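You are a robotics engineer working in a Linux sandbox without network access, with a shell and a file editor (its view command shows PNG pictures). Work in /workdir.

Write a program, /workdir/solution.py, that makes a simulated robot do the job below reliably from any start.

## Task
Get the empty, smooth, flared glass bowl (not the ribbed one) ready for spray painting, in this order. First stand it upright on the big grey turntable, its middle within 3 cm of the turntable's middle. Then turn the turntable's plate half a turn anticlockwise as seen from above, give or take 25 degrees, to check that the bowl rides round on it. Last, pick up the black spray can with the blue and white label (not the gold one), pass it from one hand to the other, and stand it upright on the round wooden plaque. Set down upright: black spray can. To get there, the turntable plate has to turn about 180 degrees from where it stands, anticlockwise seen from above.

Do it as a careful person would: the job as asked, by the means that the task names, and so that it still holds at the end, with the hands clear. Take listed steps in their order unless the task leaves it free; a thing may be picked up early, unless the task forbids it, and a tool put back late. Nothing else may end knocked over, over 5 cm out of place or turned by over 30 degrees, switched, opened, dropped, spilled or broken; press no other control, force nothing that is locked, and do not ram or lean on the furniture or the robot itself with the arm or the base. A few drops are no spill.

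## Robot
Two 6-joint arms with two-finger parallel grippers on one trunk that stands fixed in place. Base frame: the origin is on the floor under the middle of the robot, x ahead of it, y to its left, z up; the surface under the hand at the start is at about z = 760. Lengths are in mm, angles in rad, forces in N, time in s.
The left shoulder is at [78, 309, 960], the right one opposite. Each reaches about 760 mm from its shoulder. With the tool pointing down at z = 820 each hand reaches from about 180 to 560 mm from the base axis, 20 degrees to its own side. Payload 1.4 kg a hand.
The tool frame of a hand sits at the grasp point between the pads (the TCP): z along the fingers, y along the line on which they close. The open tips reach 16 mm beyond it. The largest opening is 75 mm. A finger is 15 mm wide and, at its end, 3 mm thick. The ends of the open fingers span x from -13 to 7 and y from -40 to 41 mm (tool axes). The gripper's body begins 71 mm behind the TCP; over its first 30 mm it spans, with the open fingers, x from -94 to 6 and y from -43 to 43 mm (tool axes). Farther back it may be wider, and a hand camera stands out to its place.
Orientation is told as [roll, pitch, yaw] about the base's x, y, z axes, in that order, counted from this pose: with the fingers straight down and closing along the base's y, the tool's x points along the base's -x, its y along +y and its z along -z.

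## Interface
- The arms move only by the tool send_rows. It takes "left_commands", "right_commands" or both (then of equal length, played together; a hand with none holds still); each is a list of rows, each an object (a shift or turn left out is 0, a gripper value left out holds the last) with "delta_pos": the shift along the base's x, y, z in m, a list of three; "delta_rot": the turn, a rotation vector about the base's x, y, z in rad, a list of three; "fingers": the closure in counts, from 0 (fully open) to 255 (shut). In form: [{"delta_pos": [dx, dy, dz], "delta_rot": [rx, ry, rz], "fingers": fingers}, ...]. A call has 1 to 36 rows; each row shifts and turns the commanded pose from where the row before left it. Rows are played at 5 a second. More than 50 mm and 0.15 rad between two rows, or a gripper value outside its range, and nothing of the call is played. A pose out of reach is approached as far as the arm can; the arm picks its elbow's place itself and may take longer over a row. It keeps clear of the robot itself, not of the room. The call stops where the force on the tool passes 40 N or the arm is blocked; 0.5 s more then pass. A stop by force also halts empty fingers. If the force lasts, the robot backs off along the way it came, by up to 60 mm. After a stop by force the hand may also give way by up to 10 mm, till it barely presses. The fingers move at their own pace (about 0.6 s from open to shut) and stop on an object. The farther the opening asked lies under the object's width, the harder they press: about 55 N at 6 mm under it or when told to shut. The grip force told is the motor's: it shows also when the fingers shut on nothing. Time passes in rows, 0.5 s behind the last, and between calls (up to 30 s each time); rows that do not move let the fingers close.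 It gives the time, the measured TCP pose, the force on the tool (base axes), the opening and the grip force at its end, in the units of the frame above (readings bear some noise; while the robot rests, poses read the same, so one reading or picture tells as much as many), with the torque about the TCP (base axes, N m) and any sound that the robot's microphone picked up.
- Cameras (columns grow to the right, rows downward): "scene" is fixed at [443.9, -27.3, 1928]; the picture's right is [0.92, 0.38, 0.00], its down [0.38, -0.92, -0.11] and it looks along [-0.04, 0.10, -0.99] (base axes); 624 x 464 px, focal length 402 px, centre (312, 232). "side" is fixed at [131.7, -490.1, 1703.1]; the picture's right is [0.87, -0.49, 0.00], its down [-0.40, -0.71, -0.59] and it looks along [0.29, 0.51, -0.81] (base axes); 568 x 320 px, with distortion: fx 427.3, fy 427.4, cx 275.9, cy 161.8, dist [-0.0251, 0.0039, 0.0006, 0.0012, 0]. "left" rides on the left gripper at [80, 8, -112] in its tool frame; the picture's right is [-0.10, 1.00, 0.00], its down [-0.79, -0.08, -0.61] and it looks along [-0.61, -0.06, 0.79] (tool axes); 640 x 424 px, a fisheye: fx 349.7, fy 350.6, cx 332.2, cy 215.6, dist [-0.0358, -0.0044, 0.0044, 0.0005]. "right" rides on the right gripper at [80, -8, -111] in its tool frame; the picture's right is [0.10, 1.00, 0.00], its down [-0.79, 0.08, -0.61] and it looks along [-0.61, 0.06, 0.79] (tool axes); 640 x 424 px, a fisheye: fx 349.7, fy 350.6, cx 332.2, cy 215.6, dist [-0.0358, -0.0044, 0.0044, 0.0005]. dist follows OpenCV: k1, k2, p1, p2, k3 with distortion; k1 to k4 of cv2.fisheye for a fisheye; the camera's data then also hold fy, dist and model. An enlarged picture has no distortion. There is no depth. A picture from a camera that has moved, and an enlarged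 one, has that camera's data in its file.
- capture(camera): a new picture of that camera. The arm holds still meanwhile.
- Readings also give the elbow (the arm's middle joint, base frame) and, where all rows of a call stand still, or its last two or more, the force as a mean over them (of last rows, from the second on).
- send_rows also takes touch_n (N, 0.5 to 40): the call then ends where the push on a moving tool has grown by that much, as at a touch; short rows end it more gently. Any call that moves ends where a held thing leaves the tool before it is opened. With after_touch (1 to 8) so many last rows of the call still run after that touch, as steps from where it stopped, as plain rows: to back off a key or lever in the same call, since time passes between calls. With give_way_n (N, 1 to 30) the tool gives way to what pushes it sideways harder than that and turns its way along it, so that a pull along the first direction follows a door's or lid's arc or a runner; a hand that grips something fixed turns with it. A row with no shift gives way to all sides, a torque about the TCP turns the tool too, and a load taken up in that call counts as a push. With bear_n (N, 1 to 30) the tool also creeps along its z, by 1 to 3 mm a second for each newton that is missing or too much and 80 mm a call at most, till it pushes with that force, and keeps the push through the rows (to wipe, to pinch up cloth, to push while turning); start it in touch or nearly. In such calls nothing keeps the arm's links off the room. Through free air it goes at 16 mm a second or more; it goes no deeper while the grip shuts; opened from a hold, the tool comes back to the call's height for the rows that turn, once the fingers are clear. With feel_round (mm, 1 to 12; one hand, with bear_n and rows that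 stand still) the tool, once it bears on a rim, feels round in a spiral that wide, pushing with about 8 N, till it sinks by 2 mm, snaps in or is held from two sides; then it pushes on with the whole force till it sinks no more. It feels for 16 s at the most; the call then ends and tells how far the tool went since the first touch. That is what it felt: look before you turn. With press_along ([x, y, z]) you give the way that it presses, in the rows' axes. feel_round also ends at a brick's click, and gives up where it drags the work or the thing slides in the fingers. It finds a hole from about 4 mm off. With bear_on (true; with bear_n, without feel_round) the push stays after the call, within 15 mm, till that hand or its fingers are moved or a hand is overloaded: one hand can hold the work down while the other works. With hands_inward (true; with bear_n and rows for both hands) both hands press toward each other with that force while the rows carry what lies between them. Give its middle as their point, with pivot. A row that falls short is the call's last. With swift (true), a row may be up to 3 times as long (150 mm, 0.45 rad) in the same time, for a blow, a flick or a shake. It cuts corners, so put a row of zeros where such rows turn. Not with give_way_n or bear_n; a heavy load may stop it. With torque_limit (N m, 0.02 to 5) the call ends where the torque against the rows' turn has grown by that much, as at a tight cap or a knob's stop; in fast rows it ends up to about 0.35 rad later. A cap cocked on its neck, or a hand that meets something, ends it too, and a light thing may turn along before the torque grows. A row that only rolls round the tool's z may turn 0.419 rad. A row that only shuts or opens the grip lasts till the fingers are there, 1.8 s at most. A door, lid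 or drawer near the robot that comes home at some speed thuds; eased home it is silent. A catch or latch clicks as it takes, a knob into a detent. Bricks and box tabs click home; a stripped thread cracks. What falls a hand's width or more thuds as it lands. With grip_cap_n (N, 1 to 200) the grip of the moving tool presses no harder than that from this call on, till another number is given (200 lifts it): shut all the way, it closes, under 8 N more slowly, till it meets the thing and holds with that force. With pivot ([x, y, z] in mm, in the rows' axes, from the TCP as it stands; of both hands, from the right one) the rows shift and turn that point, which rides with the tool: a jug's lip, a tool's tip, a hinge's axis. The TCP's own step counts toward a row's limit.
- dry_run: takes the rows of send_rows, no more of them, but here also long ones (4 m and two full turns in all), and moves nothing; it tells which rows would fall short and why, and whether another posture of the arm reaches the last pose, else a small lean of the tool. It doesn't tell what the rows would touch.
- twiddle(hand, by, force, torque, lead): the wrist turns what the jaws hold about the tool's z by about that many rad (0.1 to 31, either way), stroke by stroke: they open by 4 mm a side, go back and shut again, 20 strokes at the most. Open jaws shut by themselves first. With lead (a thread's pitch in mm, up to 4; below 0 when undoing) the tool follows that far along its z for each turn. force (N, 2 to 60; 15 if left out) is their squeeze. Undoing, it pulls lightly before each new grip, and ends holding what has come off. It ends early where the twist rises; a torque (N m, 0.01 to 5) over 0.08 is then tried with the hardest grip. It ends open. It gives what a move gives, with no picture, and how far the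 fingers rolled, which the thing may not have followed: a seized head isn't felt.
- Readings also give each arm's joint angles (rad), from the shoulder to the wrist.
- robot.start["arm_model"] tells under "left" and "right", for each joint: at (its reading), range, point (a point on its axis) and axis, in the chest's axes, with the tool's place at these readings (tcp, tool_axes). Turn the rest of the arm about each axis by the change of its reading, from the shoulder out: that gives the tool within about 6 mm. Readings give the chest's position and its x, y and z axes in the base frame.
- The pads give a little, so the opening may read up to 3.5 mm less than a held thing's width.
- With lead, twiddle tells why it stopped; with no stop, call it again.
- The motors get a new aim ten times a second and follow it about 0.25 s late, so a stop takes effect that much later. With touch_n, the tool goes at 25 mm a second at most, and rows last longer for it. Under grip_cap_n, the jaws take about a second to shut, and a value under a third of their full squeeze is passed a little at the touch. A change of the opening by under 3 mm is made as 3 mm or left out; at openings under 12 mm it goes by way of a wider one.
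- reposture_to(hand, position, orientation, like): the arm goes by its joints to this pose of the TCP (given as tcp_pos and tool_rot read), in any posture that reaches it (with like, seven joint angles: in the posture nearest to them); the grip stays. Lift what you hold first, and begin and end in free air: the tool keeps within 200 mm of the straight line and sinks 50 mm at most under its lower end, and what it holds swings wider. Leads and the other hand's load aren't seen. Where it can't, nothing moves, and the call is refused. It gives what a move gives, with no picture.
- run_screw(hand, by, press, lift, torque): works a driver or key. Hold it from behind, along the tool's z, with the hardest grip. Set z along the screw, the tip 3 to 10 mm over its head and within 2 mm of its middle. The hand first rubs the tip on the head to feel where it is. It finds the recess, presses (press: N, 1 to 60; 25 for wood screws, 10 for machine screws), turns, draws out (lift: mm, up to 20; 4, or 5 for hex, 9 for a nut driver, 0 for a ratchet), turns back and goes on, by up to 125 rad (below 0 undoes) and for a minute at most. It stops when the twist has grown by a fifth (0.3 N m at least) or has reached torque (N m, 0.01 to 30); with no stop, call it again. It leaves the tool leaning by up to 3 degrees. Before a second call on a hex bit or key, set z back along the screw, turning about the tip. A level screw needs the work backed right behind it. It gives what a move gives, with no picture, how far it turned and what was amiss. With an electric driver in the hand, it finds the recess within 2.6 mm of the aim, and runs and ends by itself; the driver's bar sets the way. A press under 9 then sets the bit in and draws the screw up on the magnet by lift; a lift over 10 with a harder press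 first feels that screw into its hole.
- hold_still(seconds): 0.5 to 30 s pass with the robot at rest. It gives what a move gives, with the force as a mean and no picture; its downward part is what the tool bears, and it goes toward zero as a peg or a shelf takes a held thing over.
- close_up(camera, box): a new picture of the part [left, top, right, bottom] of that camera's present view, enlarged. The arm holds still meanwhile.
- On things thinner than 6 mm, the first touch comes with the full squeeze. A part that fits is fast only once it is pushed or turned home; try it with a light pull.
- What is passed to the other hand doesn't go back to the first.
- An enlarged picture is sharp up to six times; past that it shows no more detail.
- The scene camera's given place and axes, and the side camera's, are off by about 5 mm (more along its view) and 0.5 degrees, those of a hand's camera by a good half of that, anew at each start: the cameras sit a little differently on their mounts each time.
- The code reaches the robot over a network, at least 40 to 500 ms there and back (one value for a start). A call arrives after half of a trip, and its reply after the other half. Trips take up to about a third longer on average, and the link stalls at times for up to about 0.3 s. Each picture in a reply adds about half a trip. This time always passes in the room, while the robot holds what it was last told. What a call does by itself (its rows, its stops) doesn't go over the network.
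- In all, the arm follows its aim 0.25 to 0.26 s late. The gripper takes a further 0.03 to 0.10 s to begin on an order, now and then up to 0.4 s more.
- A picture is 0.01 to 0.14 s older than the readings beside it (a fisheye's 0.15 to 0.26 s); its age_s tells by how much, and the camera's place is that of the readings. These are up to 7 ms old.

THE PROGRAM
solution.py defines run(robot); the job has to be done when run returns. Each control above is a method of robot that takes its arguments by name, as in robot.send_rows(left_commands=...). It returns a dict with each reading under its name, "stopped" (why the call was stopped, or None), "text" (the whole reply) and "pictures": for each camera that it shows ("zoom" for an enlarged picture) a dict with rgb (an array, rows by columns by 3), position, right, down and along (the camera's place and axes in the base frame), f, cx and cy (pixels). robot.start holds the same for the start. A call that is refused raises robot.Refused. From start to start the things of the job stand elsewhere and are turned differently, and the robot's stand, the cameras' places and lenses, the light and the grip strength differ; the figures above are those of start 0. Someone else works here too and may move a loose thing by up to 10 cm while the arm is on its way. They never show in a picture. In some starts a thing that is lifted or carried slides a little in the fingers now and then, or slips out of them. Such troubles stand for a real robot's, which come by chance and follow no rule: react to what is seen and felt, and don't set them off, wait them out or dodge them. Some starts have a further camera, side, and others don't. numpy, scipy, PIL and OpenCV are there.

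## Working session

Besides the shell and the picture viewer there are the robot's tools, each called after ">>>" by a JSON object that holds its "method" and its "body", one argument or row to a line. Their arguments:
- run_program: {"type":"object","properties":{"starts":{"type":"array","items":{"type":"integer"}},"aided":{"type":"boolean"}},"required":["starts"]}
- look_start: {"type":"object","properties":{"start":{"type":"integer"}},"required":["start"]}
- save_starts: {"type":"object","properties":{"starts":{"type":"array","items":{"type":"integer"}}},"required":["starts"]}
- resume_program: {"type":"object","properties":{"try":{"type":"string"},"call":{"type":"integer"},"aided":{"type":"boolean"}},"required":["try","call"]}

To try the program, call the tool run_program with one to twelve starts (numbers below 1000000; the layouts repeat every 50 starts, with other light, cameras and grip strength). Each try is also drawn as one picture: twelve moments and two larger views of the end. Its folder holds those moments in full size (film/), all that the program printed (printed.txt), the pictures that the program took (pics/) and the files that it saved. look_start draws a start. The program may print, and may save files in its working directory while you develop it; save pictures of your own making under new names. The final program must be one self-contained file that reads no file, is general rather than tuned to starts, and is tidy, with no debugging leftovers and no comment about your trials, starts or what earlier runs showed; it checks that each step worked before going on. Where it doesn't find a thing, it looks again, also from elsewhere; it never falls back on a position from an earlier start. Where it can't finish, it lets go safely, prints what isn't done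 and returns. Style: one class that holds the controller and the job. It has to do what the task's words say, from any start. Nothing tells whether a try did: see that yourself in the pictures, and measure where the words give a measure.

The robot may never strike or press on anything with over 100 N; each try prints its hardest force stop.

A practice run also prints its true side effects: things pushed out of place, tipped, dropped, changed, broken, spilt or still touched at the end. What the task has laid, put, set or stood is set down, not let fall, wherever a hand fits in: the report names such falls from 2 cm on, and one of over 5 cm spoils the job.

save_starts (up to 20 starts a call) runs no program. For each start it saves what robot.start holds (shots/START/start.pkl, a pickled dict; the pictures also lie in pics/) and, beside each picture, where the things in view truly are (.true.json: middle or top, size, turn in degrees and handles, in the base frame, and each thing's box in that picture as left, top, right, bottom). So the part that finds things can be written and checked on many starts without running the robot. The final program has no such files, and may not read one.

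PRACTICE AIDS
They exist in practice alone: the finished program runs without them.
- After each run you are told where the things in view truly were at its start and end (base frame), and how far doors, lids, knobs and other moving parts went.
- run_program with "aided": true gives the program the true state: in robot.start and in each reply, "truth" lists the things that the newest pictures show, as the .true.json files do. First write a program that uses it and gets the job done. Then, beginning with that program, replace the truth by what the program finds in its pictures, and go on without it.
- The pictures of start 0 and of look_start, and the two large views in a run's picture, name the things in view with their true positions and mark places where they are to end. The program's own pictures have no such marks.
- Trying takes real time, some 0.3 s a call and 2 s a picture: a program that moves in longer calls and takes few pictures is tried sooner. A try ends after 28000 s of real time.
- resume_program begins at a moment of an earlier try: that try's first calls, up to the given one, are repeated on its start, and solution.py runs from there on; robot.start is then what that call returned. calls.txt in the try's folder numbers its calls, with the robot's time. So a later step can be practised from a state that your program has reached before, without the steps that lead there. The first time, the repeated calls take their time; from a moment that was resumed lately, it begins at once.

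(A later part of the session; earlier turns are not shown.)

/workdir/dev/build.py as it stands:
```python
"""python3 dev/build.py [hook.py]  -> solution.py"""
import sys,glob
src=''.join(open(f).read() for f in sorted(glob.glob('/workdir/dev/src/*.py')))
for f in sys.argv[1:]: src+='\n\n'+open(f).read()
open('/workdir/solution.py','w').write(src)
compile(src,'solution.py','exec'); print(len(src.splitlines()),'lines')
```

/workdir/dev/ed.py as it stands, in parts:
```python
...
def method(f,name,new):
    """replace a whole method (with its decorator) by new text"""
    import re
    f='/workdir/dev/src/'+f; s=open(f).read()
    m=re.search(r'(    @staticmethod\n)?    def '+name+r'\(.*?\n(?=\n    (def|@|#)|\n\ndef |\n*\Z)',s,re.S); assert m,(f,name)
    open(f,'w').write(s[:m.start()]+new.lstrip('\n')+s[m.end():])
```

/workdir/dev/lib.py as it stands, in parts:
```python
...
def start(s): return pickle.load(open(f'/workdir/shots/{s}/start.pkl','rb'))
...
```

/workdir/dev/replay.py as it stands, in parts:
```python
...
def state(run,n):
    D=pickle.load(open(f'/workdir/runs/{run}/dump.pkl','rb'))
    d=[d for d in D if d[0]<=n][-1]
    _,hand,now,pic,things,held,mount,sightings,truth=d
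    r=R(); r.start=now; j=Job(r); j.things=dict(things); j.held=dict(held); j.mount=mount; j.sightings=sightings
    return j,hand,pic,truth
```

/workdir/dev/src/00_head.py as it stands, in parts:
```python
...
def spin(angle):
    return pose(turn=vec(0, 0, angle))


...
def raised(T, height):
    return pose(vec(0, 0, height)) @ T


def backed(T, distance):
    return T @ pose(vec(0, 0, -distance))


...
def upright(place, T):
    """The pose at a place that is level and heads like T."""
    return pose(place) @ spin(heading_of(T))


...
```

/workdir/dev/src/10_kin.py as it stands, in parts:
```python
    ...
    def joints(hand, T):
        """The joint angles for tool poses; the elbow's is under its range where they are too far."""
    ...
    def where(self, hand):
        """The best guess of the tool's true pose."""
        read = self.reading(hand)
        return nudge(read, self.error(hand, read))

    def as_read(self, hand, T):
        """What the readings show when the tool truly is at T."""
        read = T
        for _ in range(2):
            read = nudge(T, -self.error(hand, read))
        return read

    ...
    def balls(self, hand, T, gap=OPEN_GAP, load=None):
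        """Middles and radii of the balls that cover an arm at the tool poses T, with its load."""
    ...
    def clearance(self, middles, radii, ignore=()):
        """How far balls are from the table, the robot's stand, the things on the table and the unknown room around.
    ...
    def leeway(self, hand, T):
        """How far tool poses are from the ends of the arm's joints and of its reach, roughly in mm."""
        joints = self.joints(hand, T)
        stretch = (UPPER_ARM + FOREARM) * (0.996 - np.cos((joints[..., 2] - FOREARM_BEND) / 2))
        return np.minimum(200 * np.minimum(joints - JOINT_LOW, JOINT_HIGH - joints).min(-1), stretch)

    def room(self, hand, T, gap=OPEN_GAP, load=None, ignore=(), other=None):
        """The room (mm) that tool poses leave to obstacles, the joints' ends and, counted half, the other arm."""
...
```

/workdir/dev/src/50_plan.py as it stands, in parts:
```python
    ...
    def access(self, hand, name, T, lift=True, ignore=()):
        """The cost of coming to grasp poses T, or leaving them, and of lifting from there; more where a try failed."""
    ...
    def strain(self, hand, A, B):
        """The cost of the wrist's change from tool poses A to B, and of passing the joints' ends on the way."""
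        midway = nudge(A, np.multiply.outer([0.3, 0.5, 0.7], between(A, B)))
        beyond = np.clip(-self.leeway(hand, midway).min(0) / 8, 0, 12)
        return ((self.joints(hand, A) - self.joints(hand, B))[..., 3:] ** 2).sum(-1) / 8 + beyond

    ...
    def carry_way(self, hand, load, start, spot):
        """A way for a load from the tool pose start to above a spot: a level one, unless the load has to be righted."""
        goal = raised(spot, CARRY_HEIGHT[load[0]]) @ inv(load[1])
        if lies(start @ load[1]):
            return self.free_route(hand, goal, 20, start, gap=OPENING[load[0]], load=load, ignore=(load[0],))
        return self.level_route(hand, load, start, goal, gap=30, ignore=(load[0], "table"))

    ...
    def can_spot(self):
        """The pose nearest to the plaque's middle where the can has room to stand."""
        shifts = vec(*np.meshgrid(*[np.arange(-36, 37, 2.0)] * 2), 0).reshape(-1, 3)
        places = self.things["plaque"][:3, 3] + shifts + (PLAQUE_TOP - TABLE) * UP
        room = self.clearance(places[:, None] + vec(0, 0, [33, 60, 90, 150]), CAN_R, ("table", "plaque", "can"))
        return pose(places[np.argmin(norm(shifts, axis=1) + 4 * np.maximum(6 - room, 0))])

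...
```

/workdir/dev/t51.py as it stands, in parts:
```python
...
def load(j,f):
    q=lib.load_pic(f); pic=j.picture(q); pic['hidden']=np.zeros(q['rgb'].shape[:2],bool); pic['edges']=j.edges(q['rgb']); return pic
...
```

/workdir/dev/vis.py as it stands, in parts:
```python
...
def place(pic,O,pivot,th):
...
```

```bash
cd /workdir; for r in 034_start130 034_start55; do n=$(grep -n "cannot bring" runs/$r/log.txt | head -1 | cut -d: -f1); sed -n "$((n-22)),$((n+2))p" runs/$r/log.txt | cut -c1-200; echo; done
```

```text
#178 t338 SIGHT right can sup 0.46 change [ 0.1 -0.4 -0. ] [0.  0.8 0.5] err [10.4 13.4 -2.6] [-0.7  0.6  1.9] | vs true [ 8.8 13.2  3.4] tilt 0.5/1 z798.0 dyaw 4
#179 t340   r 5r f255 at [413. -38. 949.] moved [0.3 0.1 0.1] [ 0.2 -0.  -0.3] B0.0/0.8 F [ 6. -2. -0.] w 65.1  
#180 t342   l 5r  at [ 424.  -37. 1010.] miss [-0.2  0.2 -1.4] [0.  0.1 0. ] B2.8/4.3 F [-4.  3. -3.] w 37.6  
#181 t344   r 5r  at [412. -38. 950.] miss [-1.6 -0.9  1.3] [-0.1  0.6  0.1] B5.5/6.4 F [-3.  1. -3.] w 65.1  
#182 t346   l 5r  at [ 424.  -37. 1010.] miss [ 0.   0.1 -0.4] [ 0.1 -0.   0.1] B0.0/1.7 F [-2.  2.  2.] w 37.6  
#183 t348   l 5r f0 at [ 423.  -38. 1010.] moved [-1.1 -0.2  0. ] [ 0.   0.  -0.2] B0.0/1.7 F [-0.  0. -0.] w 75.0  
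#184 t350   l 5r  at [ 423.  -38. 1010.] miss [0. 0. 0.] [0. 0. 0.] B0.0/1.7 F [ 0.  0. -1.] w 75.0  
#184 t350 LEAVE_CAN left [ 426.   -28.7 1019.5]z[ 3.8 -6.8 -6.3]
#186 t351 SIGHT left can sup 0.76 change [ 3.6 -0.4  1.3] [ 0.1  0.5 -0.2] err [ 5.5  8.2 10.3] [-2.  -1.6  0.4] | vs true [10.8 14.2  3.4] tilt 0.5/1 z798.0 dyaw 4
#187 t352   l 1r  at [ 423.  -39. 1007.] miss [ 2.7 -2.2 -2. ] [-0.5 -0.2 -0.1] B0.0/0.1 F [ 3. -3.  1.] w 75.0  
#188 t353   l 1r  at [ 422.  -38. 1010.] miss [ 1.5 -0.6  0.4] [-0.  -0.5  0.1] B0.0/-0.8 F [ 1. -1. -1.] w 75.0  
#189 t355   l 9r  at [ 414.  -26. 1017.] miss [-0.5 -0.2 -2.2] [0.4 0.2 0.1] B0.0/-0.5 F [ 2. -2. -0.] w 75.0  
#191 t356 SIGHT left can sup 0.65 change [-0.7 -0.5  0.1] [0.  0.2 0. ] err [ 4.6  7.5 10. ] [-2.  -1.4  0.4] | vs true [10.8 14.2  2.4] tilt 0.5/1 z798.0 dyaw 4
#192 t358   l 1r  at [ 415.  -25. 1019.] miss [-0.   0.5 -0.9] [ 0.3  0.1 -0. ] B0.0/0.6 F [ 2. -3.  1.] w 75.0  
#193 t361   l 12r  at [ 400.    4. 1049.] miss [ 0.8 -0.4  1.1] [-0.2 -0.3  0.1] B0.0/-0.5 F [ 3. -3.  1.] w 75.0  
#193 t361 ANCHOR30 left [-3.   3.2  2.9] [-0.2  0.1 -0.3] 0.19
#194 t368   l 30r  at [ 144.  514. 1100.] miss [ 0.3 -0.3 -2.1] [-0.6  0.2  0. ] B0.0/0.1 F [ 0. -1. -3.] w 75.0  
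#194 t368 ANCHOR11 left [-1.2  1.3  1.7] [ 0.2 -0.   0.5] 0.30
#196 t369 LOAD right can sup 0.63 change [ 1.7 -1.  -0.1] [-0.3 -0.7 -2.3] | vs true [ 9.8 13.1  4.7] tilt 0.1/1 z799.0 dyaw 2
#197 t370   r 1r  at [414. -37. 951.] miss [-0.5  0.4  2.5] [ 0.1 -0.1 -0.1] B5.5/5.9 F [-3. -0. -1.] w 65.1  
#197 t370 DELIVER right plaque
#199 t370 INSPECT plaque sup 0.94 at [427.4 -29.6 760. ] | vs true [ 6.4 16.4 -0. ] tilt 0.0/0 z760.0
#199 t370 SAY Setback: the right hand cannot bring the can to the plaque.
#199 t370 LIFT right
#200 t378   r 5r  at [414. -36. 951.] miss [ 0.1  0.3 -0.1] [ 0.  -0.1  0. ] B5.5/5.9 F [-4. -0. -0.] w 65.1  

#277 t504   l 5r  at [398.  84. 996.] miss [ 0.   0.2 -0.4] [0.2 0.  0.1] B0.0/1.5 F [-7.  3. -3.] w 37.6  {'stops so far': 3}
#278 t507   l 5r f0 at [398.  84. 996.] moved [0.2 0.1 0.3] [0. 0. 0.] B0.0/1.4 F [-2.  1. -2.] w 74.6  {'stops so far': 3}
#279 t508   l 5r  at [398.  84. 996.] miss [ 0.1 -0.1  0.2] [0. 0. 0.] B0.0/1.4 F [-2.  2. -1.] w 74.6  {'stops so far': 3}
#279 t508 LEAVE_CAN left [ 391.    84.5 1005.2]z[ 5.4 -5.3 -6.5]
#281 t509 SIGHT left can sup 0.77 change [ 1.9 -3.1  0.2] [-0.1 -0.6 -0.1] err [-5.1 -2.8  9.6] [-0.5 -4.6  0.4] | vs true [-3.7  4.9 -0.5] tilt 0.2/1 z788.0 dyaw 3
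#282 t511   l 1r  at [397.  85. 999.] miss [ 1.6 -1.8  2.8] [-0.9 -0.4 -0.3] B0.0/-0.5 F [ 5. -3.  2.] w 74.6  {'stops so far': 3}
#283 t512   l 1r  at [394.  88. 994.] miss [-1.1  0.9 -1.3] [-0.2  0.3 -0.1] B0.0/-0.8 F [ 1. -2.  2.] w 74.6  {'stops so far': 3}
#284 t514   l 9r  at [ 387.   97. 1004.] miss [-0.1  2.1 -3. ] [0.5 0.1 0.3] B0.0/-0.5 F [ 0. -1. -2.] w 74.6  {'stops so far': 3}
#286 t515 SIGHT left can sup 0.61 change [-0.7 -0.9  0.9] [ 0.2  0.4 -0.1] err [-5.6 -3.6  9.7] [-0.3 -4.3  0.3] | vs true [-3.7  4.9  0.5] tilt 0.2/1 z788.0 dyaw 3
#287 t517   l 1r  at [ 388.   97. 1008.] miss [0.3 1.1 2.5] [-0.3 -0.4  0.1] B0.0/-0.1 F [ 2. -2.  2.] w 74.6  {'stops so far': 3}
#288 t518   l 1r  at [ 387.   98. 1006.] miss [-0.5  1.6  0.3] [0.  0.  0.2] B0.0/-0.1 F [-2.  1. -1.] w 74.6  {'stops so far': 3}
#289 t521   l 12r  at [ 364.  120. 1032.] miss [ 0.7  1.  -3.6] [ 0.2  0.2 -0. ] B0.0/-0.4 F [-1. -2. -3.] w 74.6  {'stops so far': 3}
#289 t521 ANCHOR30 left [-0.8 -1.3  7.4] [-0.5 -0.7 -0.3] 0.28
#290 t527   l 25r  at [ 150.  524. 1104.] miss [-1.   1.  -0.1] [ 0.5 -0.4  0.4] B0.0/-1.6 F [0. 2. 1.] w 74.6  {'stops so far': 3}
#290 t527 ANCHOR11 left [-0.7 -2.   3.3] [0.  0.3 0.1] 0.38
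#292 t528 LOAD right can sup 0.77 change [ 6.8 -5.9 -1.4] [-1.9 -1.9 -1.2] | vs true [-0.7  3.  -0.1] tilt 2.5/1 z788.0 dyaw 1
#293 t530   r 2r  at [375.  97. 948.] miss [ 0.9  1.3 -2.9] [-0.5 -0.8 -0.3] B5.5/4.9 F [ 2. -0. -3.] w 65.0  {'stops so far': 3}
#293 t530 DELIVER right plaque
#295 t530 INSPECT plaque sup 0.00 at [341.1 -42.7 760. ] | vs true [-1.9  4.3 -0. ] tilt 0.0/0 z760.0
#296 t530 INSPECT plaque sup 0.23 at [ 240.6 -378.1  760. ] | vs true [-102.4 -331.1   -0. ] tilt 0.0/0 z760.0
#297 t530 INSPECT plaque sup 0.20 at [ 393.4 -408.2  760. ] | vs true [  50.4 -361.2   -0. ] tilt 0.0/0 z760.0
#298 t530 INSPECT plaque sup 0.21 at [ 414.4 -442.6  760. ] | vs true [  71.4 -395.6    0. ] tilt 0.0/0 z760.0
#298 t530 SAY Setback: the right hand cannot bring the can to the plaque.
#298 t530 LIFT right
#299 t539   r 5r  at [374.  97. 948.] miss [-0.4  0.3 -0.6] [0.  0.1 0. ] B5.5/4.7 F [ 1.  0. -5.] w 65.0  {'stops so far': 3}
```

```bash
cd /workdir/dev; cat > e37.py <<'E'
from ed import *
method('50_plan.py','landing','''
    def landing(self, hand, load, start, place):
        """The spot, turned as suits best, on which a load can be stood at a place from the tool pose start, or None."""
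        turns = radians(np.arange(-180, 180, 4))
        spots = upright(place[:3, 3], start @ load[1]) @ spin(turns)
        costs = (self.access(hand, load[0], spots @ inv(load[1]), ignore=("plate", "plaque"))
                 + self.strain(hand, start, spots @ inv(load[1])) + 0.4 * np.abs(turns))
        for i in np.argsort(costs)[:12:4]:
            if costs[i] < np.inf and self.carry_way(hand, load, start, spots[i]) is not None:
                return spots[i]
        return None
''')
E
python3 e37.py; cat > t58.py <<'E'
from replay import *
for run,n in (('034_start130',197),('034_start55',293)):
    j,hand,pic,truth=state(run,n); load=j.held[hand]
    turns=radians(np.arange(-180,180,4)); start=j.where(hand)
    spots=upright(j.can_spot()[:3,3],start@load[1])@spin(turns); T=spots@inv(load[1])
    c=j.access(hand,'can',T,ignore=('plate','plaque'))
    print(run,hand,np.degrees(turns[c<np.inf]),c[c<np.inf],j.landing(hand,load,start,j.can_spot()) is not None)
    k=np.argmin(c)
    for X in (T[k],backed(T[k],60),raised(T[k],35)):
        print('  leeway',j.leeway(hand,j.as_read(hand,X)),'clear',j.clearance(*j.balls(hand,X),('can','plate','plaque')),'room',j.room(hand,X,ignore=('can','plate','plaque')),j.joints(hand,X)*10)
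E
python3 t58.py
```

```text
034_start130 right [-144. -140. -136. -132. -128.   -8.   -4.    0.] [3.2 0.6 0.7 0.6 6.1 0.8 0.9 4.3] True
  leeway 42.22964022521376 clear 82.67148432403155 room 42.22964022521376 [ 10.1   7.   17.9   3.4 -12.1 -18.8]
  leeway 48.81100056178846 clear 77.07652911830567 room 28.921892994322576 [ 11.4   7.3  16.3   8.5 -12.2 -14.8]
  leeway 42.25362189681423 clear 94.08314687258417 room 42.25362189681423 [ 10.1   6.3  17.6   4.5 -12.1 -18.8]
034_start55 right [-152. -148. -144. -140. -136. -132.  -20.  -16.  -12.] [4.3 2.8 1.5 1.4 1.7 1.9 2.9 1.6 5.6] True
  leeway 45.05096490018037 clear 44.938359543480345 room 30.896682725605885 [ 11.9   5.4  20.6   4.7 -12.3 -16.5]
  leeway 53.92588250235737 clear 19.555066162842593 room 19.555066162842593 [ 13.5   6.   18.7  10.4 -12.  -11.7]
  leeway 45.061304132014435 clear 67.59604071337384 room 32.39676070536795 [ 11.9   4.5  20.3   6.  -12.3 -16.5]
```

```bash
cd /workdir; grep -n "blocked" runs/034_start55/log.txt | cut -c1-60; n=$(grep -n "blocked" runs/034_start55/log.txt | head -1 | cut -d: -f1); sed -n "$((n-8)),$((n+42))p" runs/034_start55/log.txt | cut -c1-230; grep -l "blocked" runs/0[23]*/printed.txt
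```

```text
51:#40 t93   r 11r  at [636. -65. 864.] miss [ -8.4  -3.1 -2
52:#40 t93 SAY Setback: the right arm was stopped: stopped i
100:#82 t163   r 11r  at [623. -35. 867.] miss [ -8.8  -3.4 
101:#82 t163 SAY Setback: the right arm was stopped: stopped
106:#87 t172   r 4r  at [608. -42. 870.] miss [ -8.1  -4.8 -
107:#87 t172 SAY Setback: the right arm was stopped: stopped
#32 t78 SIGHT right bowl sup 0.78 change [-0.5  1.3  0.2] [-0.   0.1  0.1] err [  1.4  -1.3 -22.1] [-2.9  4.9  0.3] | vs true [-1.9  5.5  0. ] tilt 0.0/0 z760.0
#33 t80   r 1r  at [618. -68. 898.] miss [ 0.7  1.  -0.4] [ 0.2 -0.1 -0.1] B0.0/0.0 F [ 5.  2. -1.] w 56.0  
#34 t82   r 11r  at [645. -62. 866.] miss [-0.5 -0.4  1.9] [ 0.2 -0.  -0.2] B0.0/-0.3 F [-7. -2.  1.] w 56.0  
#36 t84 SIGHT right bowl sup 0.85 change [ 0.1 -0.2  0.8] [0.1 0.2 0.1] err [  0.7  -1.3 -21.9] [-2.8  5.1  0.5] | vs true [-1.9  5.5  0. ] tilt 0.0/0 z760.0
#37 t85   r 1r  at [645. -61. 864.] miss [0.  0.8 0.6] [-0.2 -0.1  0.3] B0.0/0.3 F [-6. -2.  1.] w 56.0  
#38 t87   r 5r f255 at [645. -62. 862.] moved [-0.3 -0.6 -1.1] [-0.2  0.2  0. ] B0.0/0.6 F [-4. -1.  1.] w 3.8  
#38 t87 LIFT right
#39 t89   r 7r  at [646. -62. 866.] miss [ 1.2 -0.6  3.1] [-0.  -0.4 -0.1] B4.7/4.7 F [ 2.  1. -1.] w 3.8  
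#40 t93   r 11r  at [636. -65. 864.] miss [ -8.4  -3.1 -22.1] [-1.2  3.1 -0.2] B0.0/6.2 F [-1. -1. -1.] w 3.8 the right arm was stopped: stopped in row 11 (right hand): the arm was blocked; the commanded pose is now the measured o
#40 t93 SAY Setback: the right arm was stopped: stopped in row 11 (right hand): the arm was blocked; the commanded pose is now the measured one.
#40 t93 LIFT right
#41 t95   r 7r  at [641. -63. 871.] miss [5.3 1.9 7.1] [ 0.7 -1.7 -0. ] B4.7/3.0 F [-2. -1. -3.] w 3.8  {'stops so far': 1}
#42 t98   r 11r  at [638. -64. 889.] miss [ 2.4  1.5 -0.4] [ 0.1 -0.6  0.2] B4.7/2.7 F [ 9.  3. -4.] w 3.8  {'stops so far': 1}
#44 t99 LOAD right bowl sup 0.79 change [1.  1.8 3.2] [ 0.5 -2.2 -0. ] | vs true [-2.1  7.2  4.9] tilt 0.8/1 z780.0
#45 t100   r 3r  at [632. -67. 878.] miss [-1.4  1.1 -7.3] [-0.   0.5 -0. ] B4.7/2.8 F [ 4.  1. -4.] w 3.8  {'stops so far': 1}
#46 t102   r 3r  at [634. -66. 883.] miss [ 0.9  1.5 -2.9] [-0.  -0.   0.1] B4.7/2.7 F [ 5.  2. -4.] w 3.8  {'stops so far': 1}
#46 t102 BRING right [710. -20. 760.]z[ 0.  0. 10.]
#47 t104   r 8r  at [635. -32. 894.] miss [ 2.5 -0.3  8.1] [ 0.4 -1.  -0.1] B4.7/2.5 F [-8. -4. -4.] w 3.8  {'stops so far': 1}
#49 t105 SIGHT right None sup 0.88 change [ 0.4 -0.9 -0.4] [ 0.1 -0.1  0.1] err [  1.5  -2.9 -22.1] [-3.   4.9  0.6] 
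#49 t105 SET_DOWN right 
#51 t107 LOAD right bowl sup 0.80 change [ 2.3 -0.1 -1.8] [-0.1  0.1 -0. ] | vs true [-0.7  8.2  2.3] tilt 1.1/0 z788.0
#52 t110   r 8r  at [631. -30. 879.] miss [0.9 0.7 3.2] [ 0.1 -0.4  0.1] B4.7/2.8 F [ 1. -0. -2.] w 3.8  {'stops so far': 1}
#53 t110   r 1r  at [631. -30. 876.] miss [ 0.8 -0.1 -0.5] [ 0.1 -0.  -0.1] B4.7/2.7 F [-2. -1. -2.] w 3.8  {'stops so far': 1}
#54 t113   r 9r  at [633. -30. 867.] miss [1.7 0.5 3.1] [ 0.1 -0.1 -0.1] B4.7/3.5 F [ 0.  1. -2.] w 3.8  {'stops so far': 1}
#54 t113 LET_GO right
#54 t113 RELAX right
#55 t115   r 5r  at [633. -30. 864.] moved [ 0.3 -0.3 -2.6] [ 0.1 -0.5  0.2] B0.0/-1.0 F [-3. -2. -2.] w 3.6  {'stops so far': 1}
#55 t115 RELAX right
#56 t116   r 5r  at [634. -31. 864.] moved [ 0.7 -0.7 -0.4] [ 0.1  0.1 -0.1] B0.0/0.1 F [-4. -2.  1.] w 3.6  {'stops so far': 1}
#57 t118   r 5r f65 at [637. -29. 868.] moved [3.5 2.1 3.9] [ 0.5 -1.3  0.1] B0.0/-1.4 F [ 1.  0. -1.] w 55.6  {'stops so far': 1}
#58 t120   r 5r  at [637. -29. 868.] miss [0.  0.  0.1] [0. 0. 0.] B0.0/-1.3 F [ 1.  1. -1.] w 55.6  {'stops so far': 1}
#59 t121   r 1r  at [636. -30. 868.] miss [2.2 0.6 3.9] [ 0.5 -0.6  0.1] B0.0/-1.7 F [-4. -1. -0.] w 55.6  {'stops so far': 1}
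#60 t122   r 1r  at [633. -29. 863.] miss [-0.5  1.6 -1. ] [ 0.  -0.1 -0.1] B0.0/-2.1 F [-4. -1. -0.] w 55.6  {'stops so far': 1}
#61 t126   r 14r  at [594. -42. 928.] miss [3.9 0.2 3.6] [ 0.6 -0.8 -0.1] B0.0/-2.4 F [10.  5. -1.] w 55.6  {'stops so far': 1}
#61 t126 ANCHOR30 right [-9.5  0.  -4.5] [-0.7  2.   0.3] 0.47
#62 t133   r 31r  at [ 138. -551. 1129.] miss [ 6.4  3.1 10.8] [ 1.1 -1.6  1.3] B0.0/4.1 F [ 2. -1.  2.] w 55.6  {'stops so far': 1}
#62 t133 ANCHOR11 right [-6.7 -2.9 -6.8] [-2.   1.3 -1.2] 1.37
#62 t133 SURVEY
#64 t133 INSPECT plate sup 0.98 at [ 552.9 -185.6  786. ] | vs true [-3.1  5.4  0. ] tilt 0.0/None z0
#65 t133 INSPECT can sup 0.67 at [547.8 276.5 760. ] | vs true [-3.2  5.5  0.5] tilt 0.0/0 z760.0 dyaw 2
#66 t133 INSPECT plaque sup 0.85 at [339.6 -42.4 760. ] | vs true [-3.4  4.6  0. ] tilt 0.0/0 z760.0
#67 t133 INSPECT bowl sup 0.64 at [711.8 -21.4 760. ] | vs true [-2.2  4.6  0. ] tilt 0.0/0 z760.0
#68 t133 TURN 0.0 true 0.0 left 3
#68 t133 PLACE_BOWL
#68 t133 TAKE right bowl [-78.4 -12.7  81. ]z[ 5.9  1.6 -7.9]
#68 t133 ANCHOR30 right [0. 0. 0.] [0. 0. 0.] 0.00
#69 t144   r 32r  at [586. -45. 928.] miss [-0.6 -1.8  5.9] [-0.8 -0.4 -0.9] B0.0/1.1 F [ 0. -1.  2.] w 55.6  {'stops so far': 1}
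#71 t144 SIGHT right bowl sup 0.69 change [-0.1 -1.5 -1. ] [-0.1 -0.2 -0.2] err [  2.6  -4.1 -22.8] [-3.4  4.6  0.2] | vs true [-2.2  4.6  0. ] tilt 0.0/0 z760.0
#72 t146   r 1r  at [586. -42. 923.] miss [-0.5 -0.1 -0.1] [-0.1 -0.3 -0.1] B0.0/0.7 F [-2. -2.  1.] w 55.6  {'stops so far': 1}
#73 t148   r 9r  at [602. -37. 898.] miss [-2.   0.1 -0.8] [-0.3  0.1 -0.1] B0.0/0.8 F [-6. -1.  0.] w 55.6  {'stops so far': 1}
#75 t149 SIGHT right bowl sup 0.76 change [-0.8  1.3  0.5] [-0.1  0.   0.1] err [  1.2  -2.6 -22.2] [-3.4  4.8  0.3] | vs true [-2.2  4.6  0. ] tilt 0.0/0 z760.0
runs/020_start72/printed.txt
runs/023_start55/printed.txt
runs/027_start122/printed.txt
runs/034_start55/printed.txt
```

```bash
cd /workdir/dev; python3 build.py hook.py; rm -rf src_037; cp -r src src_037
```

```text
1683 lines
```

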